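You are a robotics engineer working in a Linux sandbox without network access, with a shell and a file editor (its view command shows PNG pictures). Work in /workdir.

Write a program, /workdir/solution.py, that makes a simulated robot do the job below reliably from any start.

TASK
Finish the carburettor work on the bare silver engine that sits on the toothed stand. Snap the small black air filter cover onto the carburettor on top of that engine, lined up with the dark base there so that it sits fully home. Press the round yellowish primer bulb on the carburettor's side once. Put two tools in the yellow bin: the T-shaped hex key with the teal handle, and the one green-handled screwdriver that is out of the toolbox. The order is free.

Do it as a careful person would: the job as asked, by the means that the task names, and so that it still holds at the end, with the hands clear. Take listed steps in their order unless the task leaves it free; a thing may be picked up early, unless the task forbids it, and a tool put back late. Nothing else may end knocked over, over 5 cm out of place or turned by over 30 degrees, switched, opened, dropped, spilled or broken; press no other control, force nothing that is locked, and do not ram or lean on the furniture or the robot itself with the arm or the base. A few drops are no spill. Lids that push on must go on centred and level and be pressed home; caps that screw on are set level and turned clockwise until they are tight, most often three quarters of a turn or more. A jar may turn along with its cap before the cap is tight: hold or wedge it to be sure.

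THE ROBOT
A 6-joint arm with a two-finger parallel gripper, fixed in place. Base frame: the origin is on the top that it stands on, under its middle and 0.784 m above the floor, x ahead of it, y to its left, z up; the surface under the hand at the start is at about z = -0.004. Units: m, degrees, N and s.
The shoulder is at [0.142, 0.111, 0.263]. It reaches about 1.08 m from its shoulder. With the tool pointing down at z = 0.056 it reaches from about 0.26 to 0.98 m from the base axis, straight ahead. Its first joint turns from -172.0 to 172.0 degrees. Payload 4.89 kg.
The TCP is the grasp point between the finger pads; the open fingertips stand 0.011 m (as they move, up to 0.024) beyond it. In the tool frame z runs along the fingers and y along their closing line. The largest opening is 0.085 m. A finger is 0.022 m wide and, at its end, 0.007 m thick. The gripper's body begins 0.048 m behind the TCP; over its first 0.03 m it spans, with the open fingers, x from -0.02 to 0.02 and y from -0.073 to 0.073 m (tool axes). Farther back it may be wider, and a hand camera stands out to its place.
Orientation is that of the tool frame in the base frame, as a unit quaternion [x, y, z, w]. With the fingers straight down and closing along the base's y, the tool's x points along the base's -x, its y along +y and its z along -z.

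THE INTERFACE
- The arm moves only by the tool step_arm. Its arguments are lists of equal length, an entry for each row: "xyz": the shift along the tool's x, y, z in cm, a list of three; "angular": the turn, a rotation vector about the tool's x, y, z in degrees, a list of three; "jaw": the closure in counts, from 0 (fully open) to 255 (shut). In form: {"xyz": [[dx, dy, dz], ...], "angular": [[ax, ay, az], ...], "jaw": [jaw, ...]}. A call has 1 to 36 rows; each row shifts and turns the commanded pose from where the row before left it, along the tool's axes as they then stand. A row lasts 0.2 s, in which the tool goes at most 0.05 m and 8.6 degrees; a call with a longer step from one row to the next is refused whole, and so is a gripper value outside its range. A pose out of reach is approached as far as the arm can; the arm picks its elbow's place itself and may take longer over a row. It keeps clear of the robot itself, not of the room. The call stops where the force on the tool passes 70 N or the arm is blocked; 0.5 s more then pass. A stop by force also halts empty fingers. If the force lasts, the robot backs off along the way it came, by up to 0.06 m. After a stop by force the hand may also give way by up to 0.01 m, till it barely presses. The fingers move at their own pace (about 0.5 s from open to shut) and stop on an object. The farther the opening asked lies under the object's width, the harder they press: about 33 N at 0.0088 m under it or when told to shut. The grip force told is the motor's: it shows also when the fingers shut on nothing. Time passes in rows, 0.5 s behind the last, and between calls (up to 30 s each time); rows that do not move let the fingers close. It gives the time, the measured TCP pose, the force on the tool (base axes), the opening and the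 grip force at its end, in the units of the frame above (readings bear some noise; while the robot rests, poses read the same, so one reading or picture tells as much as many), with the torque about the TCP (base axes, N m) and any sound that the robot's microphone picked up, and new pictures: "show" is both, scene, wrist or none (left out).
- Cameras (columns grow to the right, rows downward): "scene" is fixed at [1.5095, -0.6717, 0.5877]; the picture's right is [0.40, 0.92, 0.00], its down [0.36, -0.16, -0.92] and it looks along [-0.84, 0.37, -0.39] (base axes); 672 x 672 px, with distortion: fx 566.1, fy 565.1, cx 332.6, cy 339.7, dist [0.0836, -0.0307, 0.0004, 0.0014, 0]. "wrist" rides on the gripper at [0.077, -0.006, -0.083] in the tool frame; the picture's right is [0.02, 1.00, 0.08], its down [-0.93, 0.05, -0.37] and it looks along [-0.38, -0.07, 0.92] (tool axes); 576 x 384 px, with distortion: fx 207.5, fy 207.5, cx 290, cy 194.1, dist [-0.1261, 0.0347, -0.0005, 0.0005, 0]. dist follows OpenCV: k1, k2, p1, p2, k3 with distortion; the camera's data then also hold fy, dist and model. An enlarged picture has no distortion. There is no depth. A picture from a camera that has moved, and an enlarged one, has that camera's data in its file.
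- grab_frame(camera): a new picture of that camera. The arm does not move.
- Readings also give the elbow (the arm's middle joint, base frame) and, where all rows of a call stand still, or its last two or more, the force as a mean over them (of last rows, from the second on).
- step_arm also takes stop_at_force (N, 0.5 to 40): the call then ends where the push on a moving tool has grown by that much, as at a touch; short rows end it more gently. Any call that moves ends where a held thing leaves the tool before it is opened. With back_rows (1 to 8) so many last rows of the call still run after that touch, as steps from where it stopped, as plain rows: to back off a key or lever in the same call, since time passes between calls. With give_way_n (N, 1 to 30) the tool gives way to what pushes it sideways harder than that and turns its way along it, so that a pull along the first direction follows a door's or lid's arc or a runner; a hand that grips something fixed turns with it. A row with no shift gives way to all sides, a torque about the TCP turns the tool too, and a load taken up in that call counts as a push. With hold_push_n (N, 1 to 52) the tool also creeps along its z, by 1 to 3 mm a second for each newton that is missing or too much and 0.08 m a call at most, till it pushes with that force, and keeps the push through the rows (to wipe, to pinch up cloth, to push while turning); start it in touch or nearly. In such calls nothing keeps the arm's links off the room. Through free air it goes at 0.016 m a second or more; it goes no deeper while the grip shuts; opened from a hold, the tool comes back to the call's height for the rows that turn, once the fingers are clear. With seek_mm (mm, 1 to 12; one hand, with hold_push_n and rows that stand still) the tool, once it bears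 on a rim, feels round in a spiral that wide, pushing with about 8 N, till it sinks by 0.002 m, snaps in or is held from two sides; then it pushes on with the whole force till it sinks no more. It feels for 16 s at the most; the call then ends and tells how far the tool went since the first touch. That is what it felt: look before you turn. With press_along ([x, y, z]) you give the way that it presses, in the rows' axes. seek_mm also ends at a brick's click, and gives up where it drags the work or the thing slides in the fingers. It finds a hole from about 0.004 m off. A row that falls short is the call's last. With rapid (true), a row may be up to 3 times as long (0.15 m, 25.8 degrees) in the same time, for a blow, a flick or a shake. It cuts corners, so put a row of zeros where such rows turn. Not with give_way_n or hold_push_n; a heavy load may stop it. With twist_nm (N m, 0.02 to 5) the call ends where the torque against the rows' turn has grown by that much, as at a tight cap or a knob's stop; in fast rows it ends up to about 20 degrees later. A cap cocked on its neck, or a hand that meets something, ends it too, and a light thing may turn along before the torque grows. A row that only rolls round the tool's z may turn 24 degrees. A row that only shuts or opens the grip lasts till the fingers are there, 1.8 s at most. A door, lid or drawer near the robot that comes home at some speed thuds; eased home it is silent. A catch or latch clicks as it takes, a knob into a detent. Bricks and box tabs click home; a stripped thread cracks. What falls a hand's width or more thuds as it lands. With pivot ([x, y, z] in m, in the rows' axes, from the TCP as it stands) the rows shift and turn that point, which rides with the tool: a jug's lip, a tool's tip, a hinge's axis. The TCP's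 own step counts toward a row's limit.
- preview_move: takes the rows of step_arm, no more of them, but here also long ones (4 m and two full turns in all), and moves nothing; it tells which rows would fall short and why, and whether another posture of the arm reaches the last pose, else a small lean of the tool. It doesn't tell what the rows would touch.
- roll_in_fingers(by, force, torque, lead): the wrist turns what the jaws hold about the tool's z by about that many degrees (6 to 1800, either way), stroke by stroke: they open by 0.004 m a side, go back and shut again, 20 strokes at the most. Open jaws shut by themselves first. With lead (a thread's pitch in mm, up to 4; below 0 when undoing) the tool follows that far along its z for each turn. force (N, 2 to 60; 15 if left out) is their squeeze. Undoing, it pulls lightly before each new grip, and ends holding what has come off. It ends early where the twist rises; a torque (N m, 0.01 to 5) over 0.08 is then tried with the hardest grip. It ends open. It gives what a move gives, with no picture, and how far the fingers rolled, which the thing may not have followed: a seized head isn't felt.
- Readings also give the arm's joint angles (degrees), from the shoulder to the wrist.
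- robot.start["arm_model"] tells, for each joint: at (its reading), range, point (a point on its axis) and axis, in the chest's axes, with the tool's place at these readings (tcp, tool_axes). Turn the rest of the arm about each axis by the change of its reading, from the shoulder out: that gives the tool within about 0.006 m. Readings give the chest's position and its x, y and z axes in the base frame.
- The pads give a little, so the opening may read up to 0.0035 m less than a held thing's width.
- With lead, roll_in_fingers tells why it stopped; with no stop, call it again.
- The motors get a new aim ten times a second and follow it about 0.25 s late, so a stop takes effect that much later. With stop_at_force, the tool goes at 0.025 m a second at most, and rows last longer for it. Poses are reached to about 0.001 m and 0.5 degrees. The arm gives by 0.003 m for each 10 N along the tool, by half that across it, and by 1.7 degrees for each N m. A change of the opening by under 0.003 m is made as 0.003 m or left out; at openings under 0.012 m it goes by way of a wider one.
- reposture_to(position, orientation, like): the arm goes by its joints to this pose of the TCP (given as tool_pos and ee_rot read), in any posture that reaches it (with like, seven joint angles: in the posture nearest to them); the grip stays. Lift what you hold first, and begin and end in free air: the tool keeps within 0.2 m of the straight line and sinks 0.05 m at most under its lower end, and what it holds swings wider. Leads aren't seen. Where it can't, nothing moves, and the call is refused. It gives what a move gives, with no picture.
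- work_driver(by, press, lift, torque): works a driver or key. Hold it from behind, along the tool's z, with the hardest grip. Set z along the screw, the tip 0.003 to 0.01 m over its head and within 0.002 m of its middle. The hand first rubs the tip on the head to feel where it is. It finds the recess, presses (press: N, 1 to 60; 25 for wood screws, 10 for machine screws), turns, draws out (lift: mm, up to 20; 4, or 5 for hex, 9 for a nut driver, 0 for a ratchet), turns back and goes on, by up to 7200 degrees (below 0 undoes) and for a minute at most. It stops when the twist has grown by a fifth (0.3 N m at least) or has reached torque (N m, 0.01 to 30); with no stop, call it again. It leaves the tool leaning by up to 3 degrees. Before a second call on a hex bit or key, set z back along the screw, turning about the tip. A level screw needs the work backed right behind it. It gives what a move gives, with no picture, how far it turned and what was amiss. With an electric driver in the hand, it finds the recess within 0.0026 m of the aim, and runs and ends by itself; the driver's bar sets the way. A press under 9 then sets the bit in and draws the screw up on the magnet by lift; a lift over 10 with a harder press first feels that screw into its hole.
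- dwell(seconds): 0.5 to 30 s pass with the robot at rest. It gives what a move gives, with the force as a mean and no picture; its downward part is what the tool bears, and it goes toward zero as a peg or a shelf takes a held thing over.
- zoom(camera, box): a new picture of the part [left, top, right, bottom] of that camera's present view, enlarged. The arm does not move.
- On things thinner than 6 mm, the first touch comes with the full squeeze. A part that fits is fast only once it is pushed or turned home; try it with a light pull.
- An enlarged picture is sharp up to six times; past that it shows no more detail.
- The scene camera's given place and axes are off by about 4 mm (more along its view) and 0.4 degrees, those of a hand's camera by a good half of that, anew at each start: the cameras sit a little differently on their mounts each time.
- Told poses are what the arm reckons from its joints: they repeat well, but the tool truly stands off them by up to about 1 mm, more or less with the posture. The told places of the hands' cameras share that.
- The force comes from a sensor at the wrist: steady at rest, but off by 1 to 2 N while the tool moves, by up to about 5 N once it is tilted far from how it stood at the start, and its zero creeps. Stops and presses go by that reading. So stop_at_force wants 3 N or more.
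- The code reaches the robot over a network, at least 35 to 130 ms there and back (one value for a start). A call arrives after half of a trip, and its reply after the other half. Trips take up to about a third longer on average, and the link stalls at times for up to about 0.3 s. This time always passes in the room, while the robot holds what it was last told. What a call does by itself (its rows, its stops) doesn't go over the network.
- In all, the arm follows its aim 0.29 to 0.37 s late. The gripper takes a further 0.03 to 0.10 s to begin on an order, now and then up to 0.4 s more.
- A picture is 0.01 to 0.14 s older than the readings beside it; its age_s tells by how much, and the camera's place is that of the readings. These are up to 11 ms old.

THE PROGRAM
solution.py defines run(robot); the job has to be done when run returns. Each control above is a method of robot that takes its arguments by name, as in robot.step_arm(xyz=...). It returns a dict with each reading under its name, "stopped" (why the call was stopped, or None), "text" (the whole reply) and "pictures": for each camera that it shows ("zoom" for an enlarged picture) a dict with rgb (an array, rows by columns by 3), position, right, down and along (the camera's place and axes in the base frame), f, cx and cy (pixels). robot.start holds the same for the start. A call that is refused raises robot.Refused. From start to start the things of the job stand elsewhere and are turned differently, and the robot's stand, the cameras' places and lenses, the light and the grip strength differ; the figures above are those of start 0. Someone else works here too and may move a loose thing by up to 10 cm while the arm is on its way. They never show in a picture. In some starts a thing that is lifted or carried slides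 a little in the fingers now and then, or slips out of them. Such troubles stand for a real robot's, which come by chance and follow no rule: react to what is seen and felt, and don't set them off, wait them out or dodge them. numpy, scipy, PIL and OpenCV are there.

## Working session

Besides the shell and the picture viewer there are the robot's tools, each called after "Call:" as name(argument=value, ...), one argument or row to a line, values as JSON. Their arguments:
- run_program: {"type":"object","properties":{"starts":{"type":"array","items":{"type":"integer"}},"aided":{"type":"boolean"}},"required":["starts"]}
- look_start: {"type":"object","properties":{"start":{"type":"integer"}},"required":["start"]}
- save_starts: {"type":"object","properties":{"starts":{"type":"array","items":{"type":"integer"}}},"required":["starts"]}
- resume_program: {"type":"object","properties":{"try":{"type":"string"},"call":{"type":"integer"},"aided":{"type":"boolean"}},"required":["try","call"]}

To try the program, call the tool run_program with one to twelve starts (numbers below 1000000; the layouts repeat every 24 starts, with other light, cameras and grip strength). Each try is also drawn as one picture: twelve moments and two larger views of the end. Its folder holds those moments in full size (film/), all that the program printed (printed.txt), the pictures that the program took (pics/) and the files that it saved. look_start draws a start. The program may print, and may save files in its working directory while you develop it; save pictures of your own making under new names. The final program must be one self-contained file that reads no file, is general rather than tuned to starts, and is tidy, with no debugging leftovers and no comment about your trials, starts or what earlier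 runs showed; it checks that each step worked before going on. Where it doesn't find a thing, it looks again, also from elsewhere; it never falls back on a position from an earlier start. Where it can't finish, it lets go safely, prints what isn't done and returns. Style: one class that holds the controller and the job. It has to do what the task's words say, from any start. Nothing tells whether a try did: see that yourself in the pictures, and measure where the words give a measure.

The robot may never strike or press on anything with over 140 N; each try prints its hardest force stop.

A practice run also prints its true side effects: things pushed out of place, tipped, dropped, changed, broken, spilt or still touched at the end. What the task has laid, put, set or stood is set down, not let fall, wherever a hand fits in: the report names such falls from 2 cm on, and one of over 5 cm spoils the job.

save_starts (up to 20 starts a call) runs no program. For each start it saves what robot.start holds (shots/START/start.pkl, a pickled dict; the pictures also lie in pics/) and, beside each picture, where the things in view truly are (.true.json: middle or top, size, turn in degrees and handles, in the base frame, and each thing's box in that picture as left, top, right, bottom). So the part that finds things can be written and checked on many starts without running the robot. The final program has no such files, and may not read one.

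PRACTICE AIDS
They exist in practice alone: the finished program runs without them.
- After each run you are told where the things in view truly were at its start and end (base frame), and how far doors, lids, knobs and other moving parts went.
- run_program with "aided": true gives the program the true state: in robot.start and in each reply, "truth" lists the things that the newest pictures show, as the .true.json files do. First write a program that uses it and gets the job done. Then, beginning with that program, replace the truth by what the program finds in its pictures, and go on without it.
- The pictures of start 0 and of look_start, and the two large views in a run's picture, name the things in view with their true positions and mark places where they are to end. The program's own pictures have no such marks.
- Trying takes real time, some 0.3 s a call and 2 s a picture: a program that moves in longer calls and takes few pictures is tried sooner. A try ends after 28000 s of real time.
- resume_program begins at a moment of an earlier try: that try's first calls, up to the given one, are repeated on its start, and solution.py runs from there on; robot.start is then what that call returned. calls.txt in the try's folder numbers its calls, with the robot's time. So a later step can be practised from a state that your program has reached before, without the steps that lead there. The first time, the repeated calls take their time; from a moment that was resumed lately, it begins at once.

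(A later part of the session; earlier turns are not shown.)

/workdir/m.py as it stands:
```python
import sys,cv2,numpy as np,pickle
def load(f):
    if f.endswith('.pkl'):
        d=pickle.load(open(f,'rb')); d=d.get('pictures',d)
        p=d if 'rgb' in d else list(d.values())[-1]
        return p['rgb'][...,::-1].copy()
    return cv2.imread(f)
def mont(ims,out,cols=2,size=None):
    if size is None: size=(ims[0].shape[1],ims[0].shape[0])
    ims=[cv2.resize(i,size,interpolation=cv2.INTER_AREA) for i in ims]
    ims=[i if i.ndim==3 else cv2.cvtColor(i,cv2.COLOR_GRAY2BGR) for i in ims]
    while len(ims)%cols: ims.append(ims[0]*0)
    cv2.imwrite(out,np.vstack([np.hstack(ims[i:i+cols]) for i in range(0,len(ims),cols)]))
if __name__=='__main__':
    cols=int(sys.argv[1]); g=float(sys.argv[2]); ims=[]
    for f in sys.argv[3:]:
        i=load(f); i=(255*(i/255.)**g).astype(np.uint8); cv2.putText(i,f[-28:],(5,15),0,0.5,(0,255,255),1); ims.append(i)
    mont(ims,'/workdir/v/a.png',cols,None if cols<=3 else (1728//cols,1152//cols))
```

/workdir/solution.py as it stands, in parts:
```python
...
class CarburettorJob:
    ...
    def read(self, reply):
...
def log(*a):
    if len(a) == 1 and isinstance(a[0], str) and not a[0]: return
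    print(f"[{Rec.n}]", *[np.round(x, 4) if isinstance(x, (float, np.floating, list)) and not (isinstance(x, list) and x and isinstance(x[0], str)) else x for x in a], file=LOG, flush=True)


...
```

```bash
cd /workdir && cat src/f_job.py src/y_log.py src/z_main.py x1.py chk.py
```

```text
    # ------------------------------------------------------------ the job

    def get_bearings(self):
        while self.survey(self.bearing, 0.8):
            self.table += np.median([height for height in self.ground(self.pos, 0.4) if abs(height) < 0.03] or [0])
        self.bearing = heading(next(self.sightings(BASE), self.pos) - self.shoulder)
        while self.survey(self.bearing, 0.6):
            pass
        self.calibrate()
        self.feel_bench()

    def best_hold(self, kind, pose, goal, limit=np.inf):
        """The hold that is cheapest for a thing at a pose and for its goal together; None if all cost over the limit."""
        best = None
        for hold in self.holds(kind, pose, 150):
            if hold.cost < limit - 0.1 and (end := goal(hold)) and hold.cost + end[2] < limit:
                best, limit = hold, hold.cost + end[2]
        log("plan", kind.name, limit, best and (best.cost, -best.pos @ best.rot, best.rot[2]))
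        self.map_obstacles()
        return best

    def pick_up(self, kind, goal):
        """Take a thing with a hold that suits its goal; what lies too awkwardly for that is drawn nearer first."""
        for _ in range(4):
            if self.held:
                break
            pose = self.find(kind)
            if kind is COVER and self.upturned:
                self.turn_cover_over()
            elif hold := self.best_hold(kind, pose, goal):
                self.take(hold)
                self.lift(HOVER)
                if kind is COVER and self.width < hold.gripped - MM:
                    self.let_go()  # it has slid, and its low sides leave little to hold
            else:
                self.drag(kind)
        end = self.held and goal(self.held)
        if not end:
            raise RuntimeError(f"no way to bring the {kind.name} to its place")
        return end[:2]

    def fetch_bin(self, kind):
        """Draw the bin nearer if the hand cannot get down into it with a tool, however handy that lies."""
        if BIN.name not in self.known:
            self.find(BIN)
        handy = np.r_[self.shoulder + [0.5, 0, 0.15], np.pi / 2]
        if not self.held and not self.best_hold(kind, handy, self.berth, 1.5 if self.bin_home is None and not self.in_bin() else 4):
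            for other in (KEY, DRIVER, COVER):
                if other.name not in self.known:
                    self.find(other)
            pose = self.find(BIN)
            if self.bin_home is None:
                self.bin_home = pose
            self.move_bin(*self.handy_places(BIN))
            self.find(BIN)

    def stow(self, kind):
        """Set a tool down in the bin."""
        self.fetch_bin(kind)
        pos, rot = self.pick_up(kind, self.berth)
        log("berth", (pos - self.poses[BIN.name][:3]) @ about_z(self.poses[BIN.name][3]), np.degrees(heading(rot[:, 0]) - self.poses[BIN.name][3]), rot[:, 2])
        self.travel(pos + (self.bin_size[2] + 0.02) * UP, rot)
        before = self.last_look(BIN)
        self.put_down(pos)
        self.lift(self.bin_size[2] + 0.02)
        moved = apart(self.find(BIN), before) > 0.015
        if (seen := self.locate(kind, self.poses[kind.name], 0.03)) is not None:
            self.note(kind, seen)
        elif moved:
            self.find(kind)
        if not self.over_bin(self.poses[kind.name]):
            raise RuntimeError(f"the {kind.name} does not lie in the bin")

    def bin_astray(self):
        pose = self.find(BIN)
        log("astray", pose - self.bin_home)
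        return apart(pose, self.bin_home) > 0.03 or np.cos(pose[3] - self.bin_home[3]) < 0.95

    def put_bin_back(self):
        if self.bin_home is not None and self.bin_astray():
            goals = self.bin_home + block((-0.012, 0, 0.012), (-0.012, 0, 0.012), [0], [0])
            self.move_bin(goals, 20 * apart(goals, self.bin_home), self.bin_home)
            if self.bin_astray():
                raise RuntimeError("the bin is not back in its place")
        self.bin_home = None

    def press_bulb(self):
        """Push the bulb in once with the side of the shut fingers."""
        base = self.poses[BASE.name]
        inward = -about_z(base[3])[:, 0]
        flip, lean = block((0, np.pi), np.radians(range(-40, 41, 4))).T
        rot = about_z(base[3]) @ hand_axes(flip, 0, lean)
        pos = placed(BULB_TIP, base) - 0.011 * inward - 0.016 * rot[..., 2]
        cost = abs(lean) + 0.02 * abs(self.joints(pos, rot)[:, 5] - self.joints(self.pos, self.rot)[5])
        cost += np.maximum(0.5 - self.joints(pos, rot)[:, 2], 0)
        for best in self.rank(pos - 0.008 * inward, rot, cost, self.body(0), 0.05 * UP)[0]:
            pos, rot = pos[best], rot[best]
            self.set_jaw(0)
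            self.travel(pos - 0.008 * inward + 0.05 * UP, rot)
            if self.slide(pos - 0.008 * inward, step=0.005, settle=3, stop_at_force=5):
                raise RuntimeError("the fingers met something beside the bulb")
            self.free_force, self.clicked = self.force, False
            self.slide(pos + (BULB_STROKE + 3.5 * MM) * inward, step=MM, settle=3)
            for _ in range(3):
                if not self.clicked:
                    self.slide(self.pos + MM * inward, settle=3)
            push = (self.free_force - self.force) @ inward
            log("bulb", self.clicked, push, (self.true_pos - pos) @ inward, lean[best])
            self.slide(pos - 0.008 * inward, step=0.004, settle=0)
            self.lift(0.05)
            if self.clicked or push > 3:
                return
        self.find(BASE)
        raise RuntimeError("the fingers did not get to the bulb")

    def seating(self, hold):
        """The tool pose that sets the held cover on its base, as position, axes and cost; or None."""
        pos, rot = self.hand_for(hold, self.poses[BASE.name] + SEAT)
        cost = np.maximum(0.5 - self.joints(pos, rot)[2:3], 0)
        for total in self.rank(pos[None] + 0.015 * UP, rot[None], cost, self.hand_balls(hold.opening), 0.025 * UP)[1]:
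            return pos, rot, total
        return None

    def push_home(self, most, lowest):
        """Push the cover down past its catch, with at most so much force and no farther than a height of the tool."""
        while (self.force - self.free_force)[2] < min(most, 18 if self.snapped else most) and self.true_pos[2] > lowest:
            if self.slide(self.pos - 2.5 * MM * UP, settle=2):
                break
            log("push", (self.true_pos[2] - lowest) * 1000 - 5, self.force - self.free_force, self.snapped)

    def turn_cover_over(self):
        """Bring the upturned cover to open bench and roll it over its wide end there, a quarter turn at a time."""
        spots, rough = self.open_spots()
        first, last = (hand_axes(np.pi / 2, pitch) for pitch in np.radians([55, -35]))
        for lean in (first, hand_axes(np.pi / 2), last):
            rot = about_z(spots[:, 3]) @ lean
            rough -= 20 * self.clearance(self.joints(spots[:, :3] + 0.01 * UP - 0.018 * rot[..., 2], rot), self.hand_balls(0.075))
        place = spots[np.argmin(rough + apart(spots, self.poses[COVER.name]))]
        holds = self.holds(COVER, self.poses[COVER.name], 1, place)
        if not holds:
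            return self.drag(COVER)
        self.take(holds[0])
        self.sources[COVER.name] = place
        self.lift(HOVER)
        self.let_go()
        pose = self.find(COVER)

        def tips_at(height, lean):
            """The tool's pose with the middle of the fingertips at a height."""
            return placed([0, 0.008, height] - tip_reach(0.06) * lean[:, 2], pose), about_z(pose[3]) @ lean

        self.travel(*tips_at(HOVER, first))
        for before, after in ((0.016, 0.032), (0.032, 0.009)):
            if self.slide(*tips_at(before, first), step=0.005, settle=2, stop_at_force=8):
                raise RuntimeError("the fingers met something over the cover")
            self.set_jaw(0)
            self.slide(*tips_at(0.05, first), settle=0)
            self.slide(*tips_at(0.05, last), settle=2)
            self.slide(*tips_at(after, last), step=0.003, settle=2, stop_at_force=4)
            log("quarter", self.width, self.true_pos - tips_at(after, last)[0], self.force)
            self.set_jaw(0.075)
        return self.lift(HOVER)

    def cover_on_base(self):
        return not self.held and COVER.name in self.known and self.poses[COVER.name][2] > self.table + 0.1

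    def view_seat(self):
        """Take a close look at the base, or at the cover if that lies on it."""
        base, covered = self.poses[BASE.name], self.cover_on_base()
        self.look_at(base, 0.2 if covered else 0.15)
        if not covered and (seen := self.locate(BASE, base, 0.02)) is not None:
            self.note(BASE, seen)
        elif not self.held and (seen := self.locate(COVER, base + SEAT, 0.03)) is not None:
            self.note(COVER, seen)
        else:
            self.find(COVER if covered else BASE)

    def press_cover(self):
        """Press on the top of the cover with the shut fingertips."""
        pose = self.poses[COVER.name]
        for hold in self.presses(COVER, pose, 1):
            pos, rot = self.hand_for(hold, pose)
            self.map_obstacles()
            self.set_jaw(0)
            self.travel(pos + 0.03 * UP, rot)
            self.slide(pos + 0.005 * UP, step=0.005, settle=2, stop_at_force=6)
            self.push_home(48, pos[2] - 0.012)
            self.lift(HOVER)

    def lift_cover(self):
        """If the cover lies on its base, take it just clear of that."""
        if self.cover_on_base():
            hold = self.best_hold(COVER, self.poses[COVER.name], self.seating)
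            if not hold:
                raise RuntimeError("no way to grip the cover on its base")
            self.take(hold)
            self.lift(0.008)

    def set_cover(self):
        """Set the cover on its base with as firm a push as the grip bears, and let go of it."""
        self.lift_cover()
        pos, rot = self.pick_up(COVER, self.seating)
        if apart(self.pos, pos) > 0.025 or self.rot[:, 0] @ rot[:, 0] < 0.95:
            self.travel(pos + 0.03 * UP, rot)
        self.trim(pos + 0.008 * UP, rot)
        self.push_home(min(27, 0.7 * self.reply["gripper_force"]), pos[2] - 0.005)
        self.release(self.poses[BASE.name][2])
        self.lift(HOVER)

    def fit_cover(self):
        """Snap the cover on. Off centre it only comes to rest on the base's rim, without a sound, and is gripped anew."""
        pressed = False
        for _ in range(5):
            if self.snapped:
                return
            self.view_seat()
            off = self.poses[COVER.name] - self.poses[BASE.name] - SEAT if self.cover_on_base() else np.ones(4)
            log("cover off", off[:3] @ about_z(self.poses[BASE.name][3] + np.pi) * 1000, np.degrees(np.sin(off[3])))
            pressed = not pressed and np.hypot(*off[:2]) < 0.003 and np.cos(off[3]) > np.cos(0.06)
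            if pressed:
                self.press_cover()
            else:
                self.set_cover()
        if not self.snapped:
            self.view_seat()
            self.lift_cover()
            self.let_go()
            raise RuntimeError("the cover has not snapped on")

    def let_go(self):
        """Set a held thing back where it lay on the bench; if the way there is barred, on what is under it."""
        if self.held:
            pos, rot = self.hand_for(self.held, self.sources[self.held.kind.name])
            if self.route(pos + HOVER * UP, rot) is not None:
                self.travel(pos + HOVER * UP, rot)
            self.put_down(self.pos * FLAT + pos * UP, slack=np.inf)
            self.lift(HOVER)

    def back_off(self):
        self.lift(0.03)
        if self.pos[2] < self.table + 0.4:
            self.slide(self.retreat(self.pos, self.rot))

    def attempt(self, step):
        """Do a step, with new tries after a mishap. Tells whether it got done."""
        for count in range(6):
            try:
                if count:
                    self.back_off()
                if count == 3:
                    self.let_go()
                step()
                return True
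            except (RuntimeError, ValueError, cv2.error, self.robot.Refused) as mishap:
                log(__import__("traceback").format_exc() if not isinstance(mishap, RuntimeError) else "")
                print(f"Trying again: {mishap}.")
            except LookupError as missing:
                log(__import__("traceback").format_exc())
                print(f"Giving up for now: {missing}.")
                break
        if step != self.let_go:
            self.attempt(self.let_go)
        return False

    def run(self):
        steps = {"pressing the primer bulb": self.press_bulb,
                 "putting the hex key into the bin": lambda: self.stow(KEY),
                 "putting the screwdriver into the bin": lambda: self.stow(DRIVER),
                 "putting the bin back": self.put_bin_back,
                 "snapping the air filter cover on": self.fit_cover}
        for _ in range(2 if self.attempt(self.get_bearings) else 0):
            steps["putting the bin back"] = self.put_bin_back
            steps = {name: step for name, step in steps.items() if not self.attempt(step)}
        self.attempt(self.back_off)
        for name in steps:
            print(f"Not done: {name}.")


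np.set_printoptions(suppress=True, precision=4, linewidth=200)
import sys, builtins
LOG = sys.stdout if "mont" in globals() else open("log.txt", "w")
def print(*a, **k):
    builtins.print(*a, **k)
    if not k and LOG is not sys.stdout: log("!!", *a)
def log(*a):
    if len(a) == 1 and isinstance(a[0], str) and not a[0]: return
    print(f"[{Rec.n}]", *[np.round(x, 4) if isinstance(x, (float, np.floating, list)) and not (isinstance(x, list) and x and isinstance(x[0], str)) else x for x in a], file=LOG, flush=True)


class Rec:
    n = 0
    def __init__(s, robot):
        s.robot, s.start, s.Refused, s.calls = robot, robot.start, robot.Refused, []
    def __getattr__(s, name):
        def call(**kw):
            Rec.n += 1
            r = getattr(s.robot, name)(**kw)
            s.calls.append((name, kw, r))
            return r
        return call
    def save(s):
        import pickle
        pickle.dump(dict(start=s.start, calls=s.calls), open("rec.pkl", "wb"))


def recorded(main):
    def go(robot):
        r = Rec(robot)
        try:
            main(r)
        finally:
            r.save()
    return go


def run(robot):
    CarburettorJob(robot).run()
@recorded
def run(robot):
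    CarburettorJob(robot).run()
import pickle,glob,sys,re,numpy as np,collections
N={'four millimetre tee hex key':'key','short green screwdriver':'drv'}
for f in sorted(glob.glob(f'runs/{sys.argv[1]}_start*/rec.pkl'),key=lambda f:[int(x) for x in re.findall(r'\d+',f)]):
    d=pickle.load(open(f,'rb')); rel={}; heard=[]; stops=[]; fmax=0; binp=None
    for i,(n,k,r) in enumerate(d['calls']):
        T={t['name']:t for t in r.get('truth') or []}
        binp=T.get('parts bin',binp)
        for nm in N:
            if nm in T and binp:
                a=np.radians(binp['yaw']); v=np.array(T[nm]['centre'])-binp['centre']
                rel[N[nm]]=[int(1000*x) for x in (v[0]*np.cos(a)+v[1]*np.sin(a),-v[0]*np.sin(a)+v[1]*np.cos(a),T[nm]['centre'][2]-binp['foot_top_z'][0])]
        if r.get('heard'): heard.append(f"{i+1}:{','.join(r['heard']) if isinstance(r['heard'],list) else r['heard']}")
        if r.get('stopped'): stops.append(f"{i+1}:{str(r['stopped'])[:28]}")
        if 'leant on' in r['text']: stops.append(f"{i+1}:LEANT")
        if 'contact_force' in r: fmax=max(fmax,np.linalg.norm(r['contact_force']))
    print(f[5:-8],len(d['calls']),rel,' '.join(heard),'| F%.0f'%fmax,[s for s in stops if 'force on the tool changed' not in s and 'force on the tool chan' not in s] or '')
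    for l in open(f.replace('rec.pkl','log.txt')):
        if '!!' in l or 'Error' in l: print('     ',l.strip()[:150])
```

```bash
cd /workdir && ls runs/042_start76 runs/042_start76/pics | head -80; cat runs/042_start76/printed.txt | head -30; ls; cat start0/pics/000_scene.json | head -50
```

```text
runs/042_start76:
calls.txt
film
film.png
log.txt
pics
printed.txt
rec.pkl
solution.py

runs/042_start76/pics:
000_scene.json
000_scene.png
000_wrist.json
000_wrist.png
002_wrist.json
002_wrist.png
004_wrist.json
004_wrist.png
007_wrist.json
007_wrist.png
009_wrist.json
009_wrist.png
012_wrist.json
012_wrist.png
014_wrist.json
014_wrist.png
016_wrist.json
016_wrist.png
019_wrist.json
019_wrist.png
021_wrist.json
021_wrist.png
024_wrist.json
024_wrist.png
026_wrist.json
026_wrist.png
028_wrist.json
028_wrist.png
031_wrist.json
031_wrist.png
033_wrist.json
033_wrist.png
034_zoom.json
034_zoom.png
037_zoom.json
037_zoom.png
039_zoom.json
039_zoom.png
042_zoom.json
042_zoom.png
070_wrist.json
070_wrist.png
072_wrist.json
072_wrist.png
075_wrist.json
075_wrist.png
077_wrist.json
077_wrist.png
078_zoom.json
078_zoom.png
081_zoom.json
081_zoom.png
095_wrist.json
095_wrist.png
107_wrist.json
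107_wrist.png
109_wrist.json
109_wrist.png
110_zoom.json
110_zoom.png
113_wrist.json
113_wrist.png
115_wrist.json
115_wrist.png
116_zoom.json
116_zoom.png
119_zoom.json
119_zoom.png
131_wrist.json
bins.pkl
chk.py
cv.py
dev.py
ed.py
explore_lib.py
inhand.py
jumps.py
lay.py
m.py
merits.py
mk.sh
mont.py
mounts.pkl
mv.py
pics
pl.pkl
pl.py
pl2.pkl
pl3.pkl
pu.py
rect.py
rel.py
runs
shots
slips.py
solution.py
src
st.py
start0
t.py
t2.py
tr.py
trk.py
v
wid.py
x1.py
x2.py
x3.py
{"position": [1.5095, -0.6717, 0.5877], "right": [0.3994, 0.9168, 0.0], "down": [0.3606, -0.1571, -0.9194], "along": [-0.8429, 0.3672, -0.3933], "f": 566.1, "cx": 332.6, "cy": 339.7, "fy": 565.1, "dist": [0.0836, -0.0307, 0.0004, 0.0014, 0], "model": "radial", "age_s": 0.039}
```

View /workdir/start0/pics/000_scene.png

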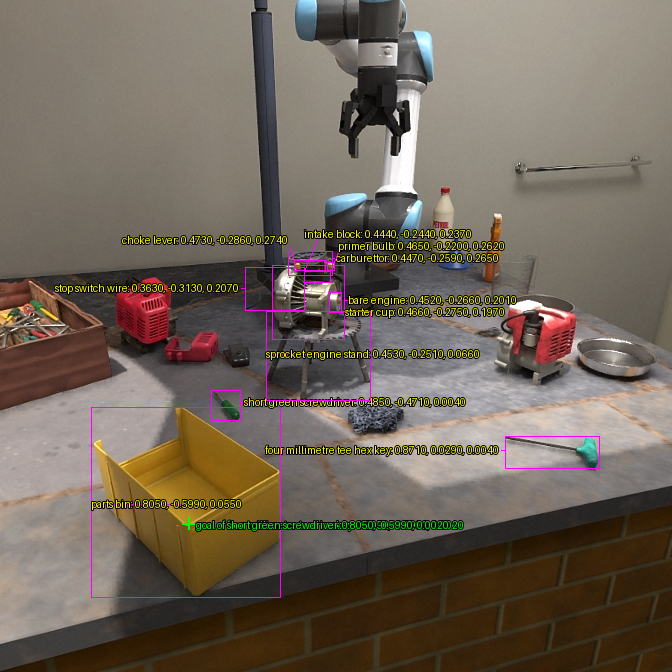

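```bash
cd /workdir; ls runs/042_start76/pics | tail -22; ls runs/042_start76/film; python m.py 3 0.55 runs/042_start76/pics/034_zoom.png runs/042_start76/pics/037_zoom.png runs/042_start76/pics/039_zoom.png $(ls runs/042_start76/pics/*zoom.png | tail -3)
```

```text
116_zoom.json
116_zoom.png
119_zoom.json
119_zoom.png
131_wrist.json
131_wrist.png
149_wrist.json
149_wrist.png
151_wrist.json
151_wrist.png
152_zoom.json
152_zoom.png
154_zoom.json
154_zoom.png
157_wrist.json
157_wrist.png
159_wrist.json
159_wrist.png
160_zoom.json
160_zoom.png
163_zoom.json
163_zoom.png
00_0s.png
01_18s.png
02_33s.png
03_49s.png
04_68s.png
05_94s.png
06_125s.png
07_148s.png
08_203s.png
09_273s.png
10_305s.png
11_358s.png
```

View /workdir/v/a.png

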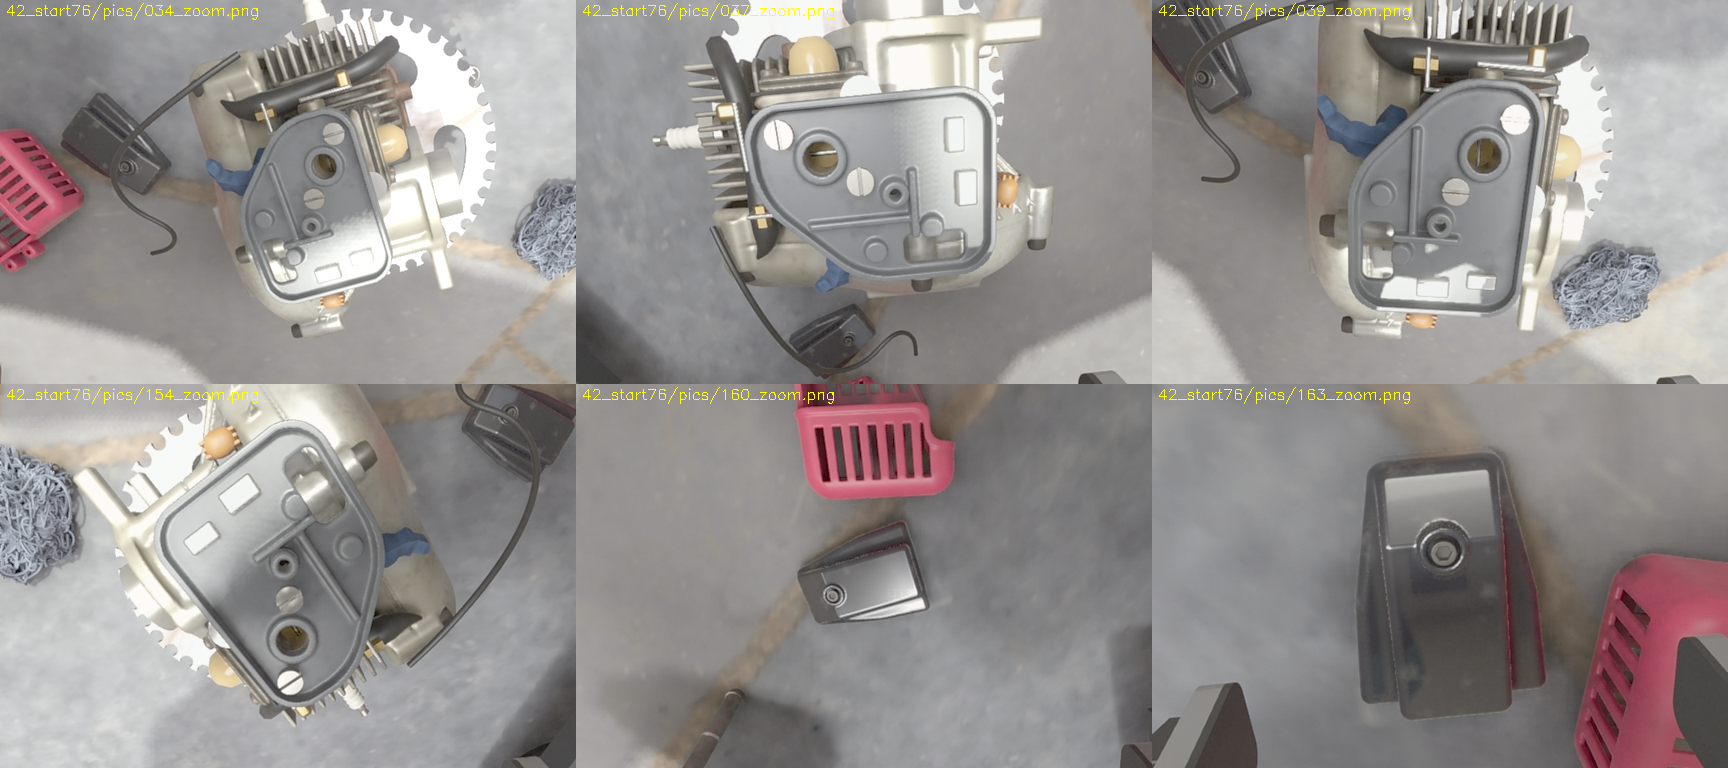

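View /workdir/runs/042_start76/film.png

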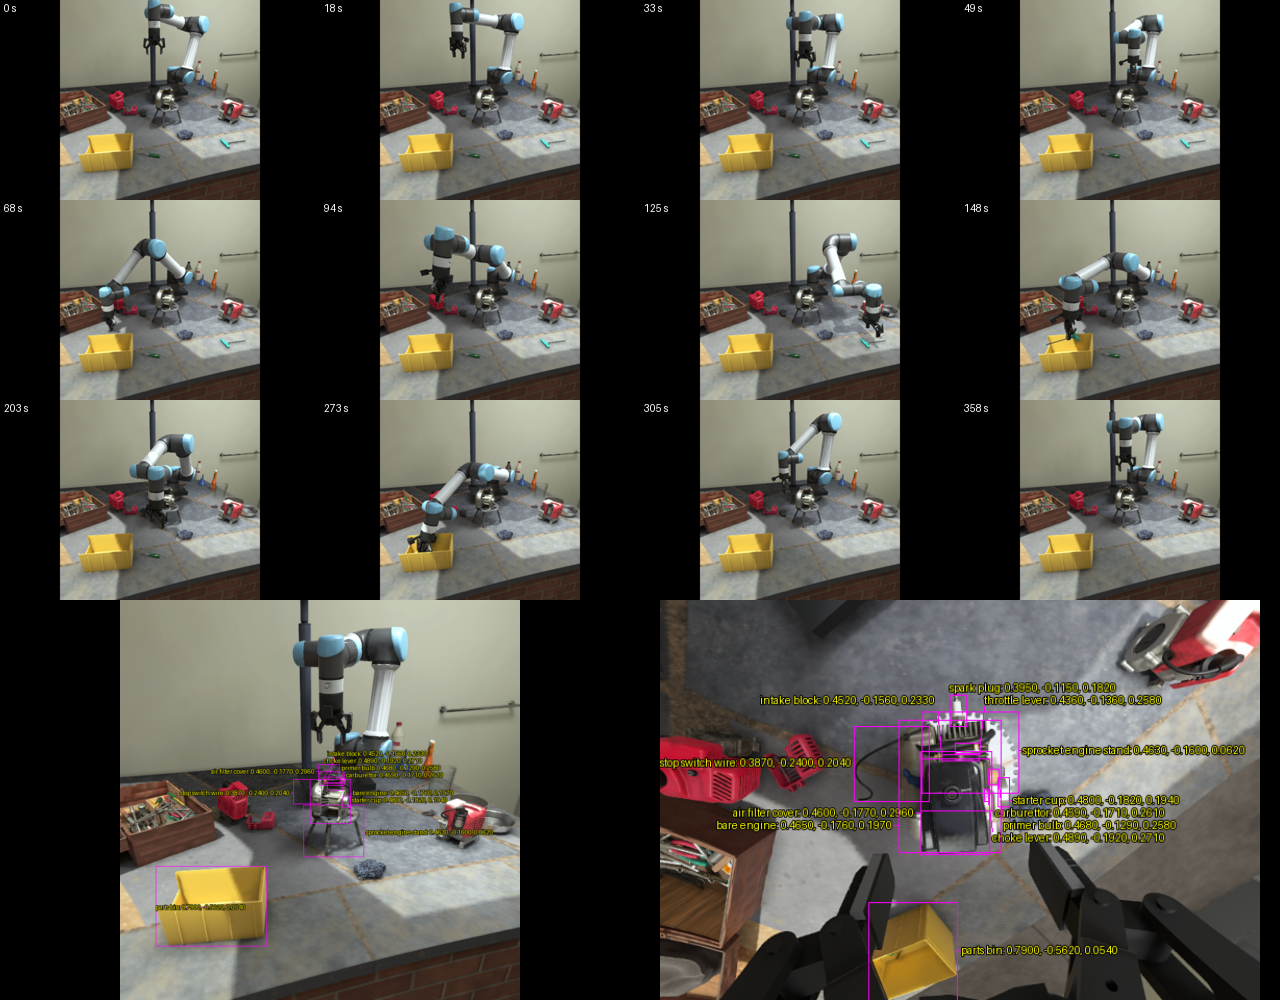

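```bash
cd /workdir && cp -r src /tmp/src_042 && cat > fin.sh <<'EOF'
#!/bin/bash
cd /workdir; cat src/[a-w]_*.py src/z_main.py | grep -v '^ *log(' > solution.py; python -c "import ast;ast.parse(open('solution.py').read())"; wc -l solution.py
EOF
chmod +x fin.sh; ./fin.sh; awk 'length>120{print FILENAME": "FNR": "$0}' src/[a-w]_*.py | grep -v ' log('; cat ed.py; python -m pyflakes solution.py 2>&1 | head; python -m pycodestyle --version
```

```text
1457 solution.py
src/b_vision.py: 18:     return SimpleNamespace(**{**vars(view), "pos": view.pos + view.axes @ mount[:3], "axes": view.axes @ turn(mount[3:])})
src/b_vision.py: 63:     good = (shift > 4) & (columns > shift + 2) & free[0] & free[1][rows, np.clip(columns - shift, 0, columns).astype(int)]
src/b_z_edges.py: 62:         depth = [[cv2.pointPolygonTest(corners[other], at, True) for at in middles] for corners, other in zip(seen, hulls)]
src/b_z_edges.py: 81:                                                    for view, field, pieces in terms]).mean(), values, np.multiply(steps, blur))
src/b_z_edges.py: 147: BASE = SimpleNamespace(name="carburettor", height=288 * MM, solids=[], marks=np.concatenate([SCREWS_AND_HOLES.marks, edges([
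src/b_z_edges.py: 148:     loop([(-18, -27, 11), (18, -27, 11), (18, 27, 11), (9.3, 18.6, 19), (-11.2, -0.2, 17.6)], 1), loop([(13, 17, 7.9)], -2)])]))
src/b_z_edges.py: 151:     along_line([(-18, 73, -48), (-70, 62, -51), (-107, 42, -65), (-123, 20, -88), (-117, -14, -117), (-144, -23, -125)], 8),
src/b_z_edges.py: 162:     marks=edges([loop([(0, -17.9, 3.6)], 31.3), 2.3 * about_z(np.radians(range(0, 361, 60)))[..., 0] + (0, -17.9, 31.3)], 0.7),
src/b_z_edges.py: 167:     balls=np.array([(side * x, y, 12, 12) for x, y in [(21, 31), (19, 16), (17, 1), (13, -15), (10, -31)] for side in (1, -1)]),
src/b_z_edges.py: 191:     name="yellow bin", colour=[(35, 66, 0.42), (29, 66, 0.6)], patch=(0.25, 0.17, 0.085), size=np.array([0.15, 0.24, 0.125]), floor=3 * MM,
src/b_z_edges.py: 213:     outlines = [line for line in cv2.findContours(mask, cv2.RETR_EXTERNAL, cv2.CHAIN_APPROX_SIMPLE)[0] if cv2.contourArea(line) > 300]
src/b_z_edges.py: 214:     mask, hull = (cv2.drawContours(0 * mask, lines, -1, 1, cv2.FILLED) for lines in (outlines, list(map(cv2.convexHull, outlines))))
src/c_motion.py: 130:         result[ok] = np.min([self.gap(hand, balls[:, 3]), self.gap(arm, radii + 0.009), over_table, off_mast, off_column], axis=0)
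src/c_motion.py: 245:         for first, last in ((start, goal), [self.joints(self.retreat(*end), end[1]) for end in ((self.pos, self.rot), (pos, rot))]):
src/d_cam.py: 23:             cv2.fillConvexPoly(view.open, cv2.convexHull(project(remounted(riding, self.mount), box).astype(np.int32)), 0)
src/d_cam.py: 76:         """Scan the part of the bench nearest to a bearing that is still to be looked at. Tells whether there was one."""
src/d_cam.py: 81:         for radius, lean in sorted([(0.45, 0), (0.74, 0.15)], key=lambda at: abs(at[0] - apart(self.pos, self.shoulder))):
src/d_cam.py: 92:             space = block(*(np.linspace(-half, half, 16) for half in self.bin_size[:2] / 2 + 0.01), np.arange(0, 0.2, 0.02))
src/d_cam.py: 99:             points, space = ENGINE, np.vstack([ENGINE, block(range(-60, 101, 20), range(-60, 61, 20), range(-30, 71, 20)) * MM])
src/d_cam.py: 168:             seen = [patch for view in views for patch in patches(view, kind, self.table) if apart(patch[1], self.shoulder) < 1.35]
src/d_cam.py: 245:                 pose = self.locate_bin(pair, spot) if kind is BIN else self.locate(kind, spot, 0.06 if kind is BASE else 0.085)
src/d_cam.py: 263:             off = [(project(remounted(view, v[4:]), placed(corners, v[:4])) - pixels) * np.linalg.norm(view.pos - pose[:3]) / view.f
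src/e_handle.py: 4:         """Ways to grip a thing at a pose that also reach a goal, the best first. A hold is the thing's frame in the tool's."""
src/e_handle.py: 8:             grips = [(side * x, share * y, 90, 4, 0.6 * abs(share), z - 26) for side, share in block((-1, 1), np.linspace(-0.7, 0.7, 5))]
src/e_handle.py: 29:             aloft = np.flatnonzero(aloft & self.in_range(self.joints(placed(pos, goal) + HOVER * UP, about_z(goal[3]) @ rot)))
src/e_handle.py: 31:                                      (cost + 1.2 * abs(pitch) + 3 * abs(roll))[aloft], body, HOVER * UP, least=-0.002, count=count)
src/e_handle.py: 34:                 found.append(SimpleNamespace(kind=kind, pos=-pos[i] @ rot[i], rot=rot[i].T, balls=balls * MM, width=width,
src/e_handle.py: 46:         return [SimpleNamespace(kind=kind, pos=-pos[i] @ rot[i], rot=rot[i].T, balls=kind.balls * MM, opening=0, cost=total)
src/e_handle.py: 56:         """Make sure that a thing has not been moved. Light may fool this look, so a place that is found again stands."""
src/e_handle.py: 134:         x, y, index = block(np.linspace(-1, 1, 5), np.linspace(-1, 1, 7), np.flatnonzero((fall < 0.015) & (play > 0).all(1))).T
src/e_handle.py: 137:         cost = (60 * fall + abs(roll) + abs(tip) + np.maximum(1 - play.min(1) / 0.008, 0))[index] + 0.1 * (x ** 2 + y ** 2)
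src/e_handle.py: 212:         if not self.slide(start + 0.005 * UP, step=0.005, settle=2, stop_at_force=6) and self.press_on(-UP, 4, 0.032, MM):
src/f_job.py: 13:         """The hold that is cheapest for a thing at a pose and for its goal together; None if all cost over the limit."""
src/f_job.py: 47:         if not self.held and not self.best_hold(kind, handy, self.berth, 1.5 if self.bin_home is None and not self.in_bin() else 4):
src/f_job.py: 137:             rough -= 20 * self.clearance(self.joints(spots[:, :3] + 0.01 * UP - 0.018 * rot[..., 2], rot), self.hand_balls(0.075))
src/f_job.py: 211:         """Snap the cover on. Off centre it only comes to rest on the base's rim, without a sound, and is gripped anew."""
def sub(p,a,b):
    import glob
    p=glob.glob(f'/workdir/src/{p}*')[0] if not p.endswith('.py') else p
    s=open(p).read(); assert s.count(a)>=1,(p,a); open(p,'w').write(s.replace(a,b))
def between(p,a,b,new):
    import glob
    p=glob.glob(f'/workdir/src/{p}*')[0]
    s=open(p).read(); i=s.index(a); k=s.index(b,i+1) if b else len(s); open(p,'w').write(s[:i]+new+s[k:])
python3.13: No module named pyflakes
python3.13: No module named pycodestyle
```

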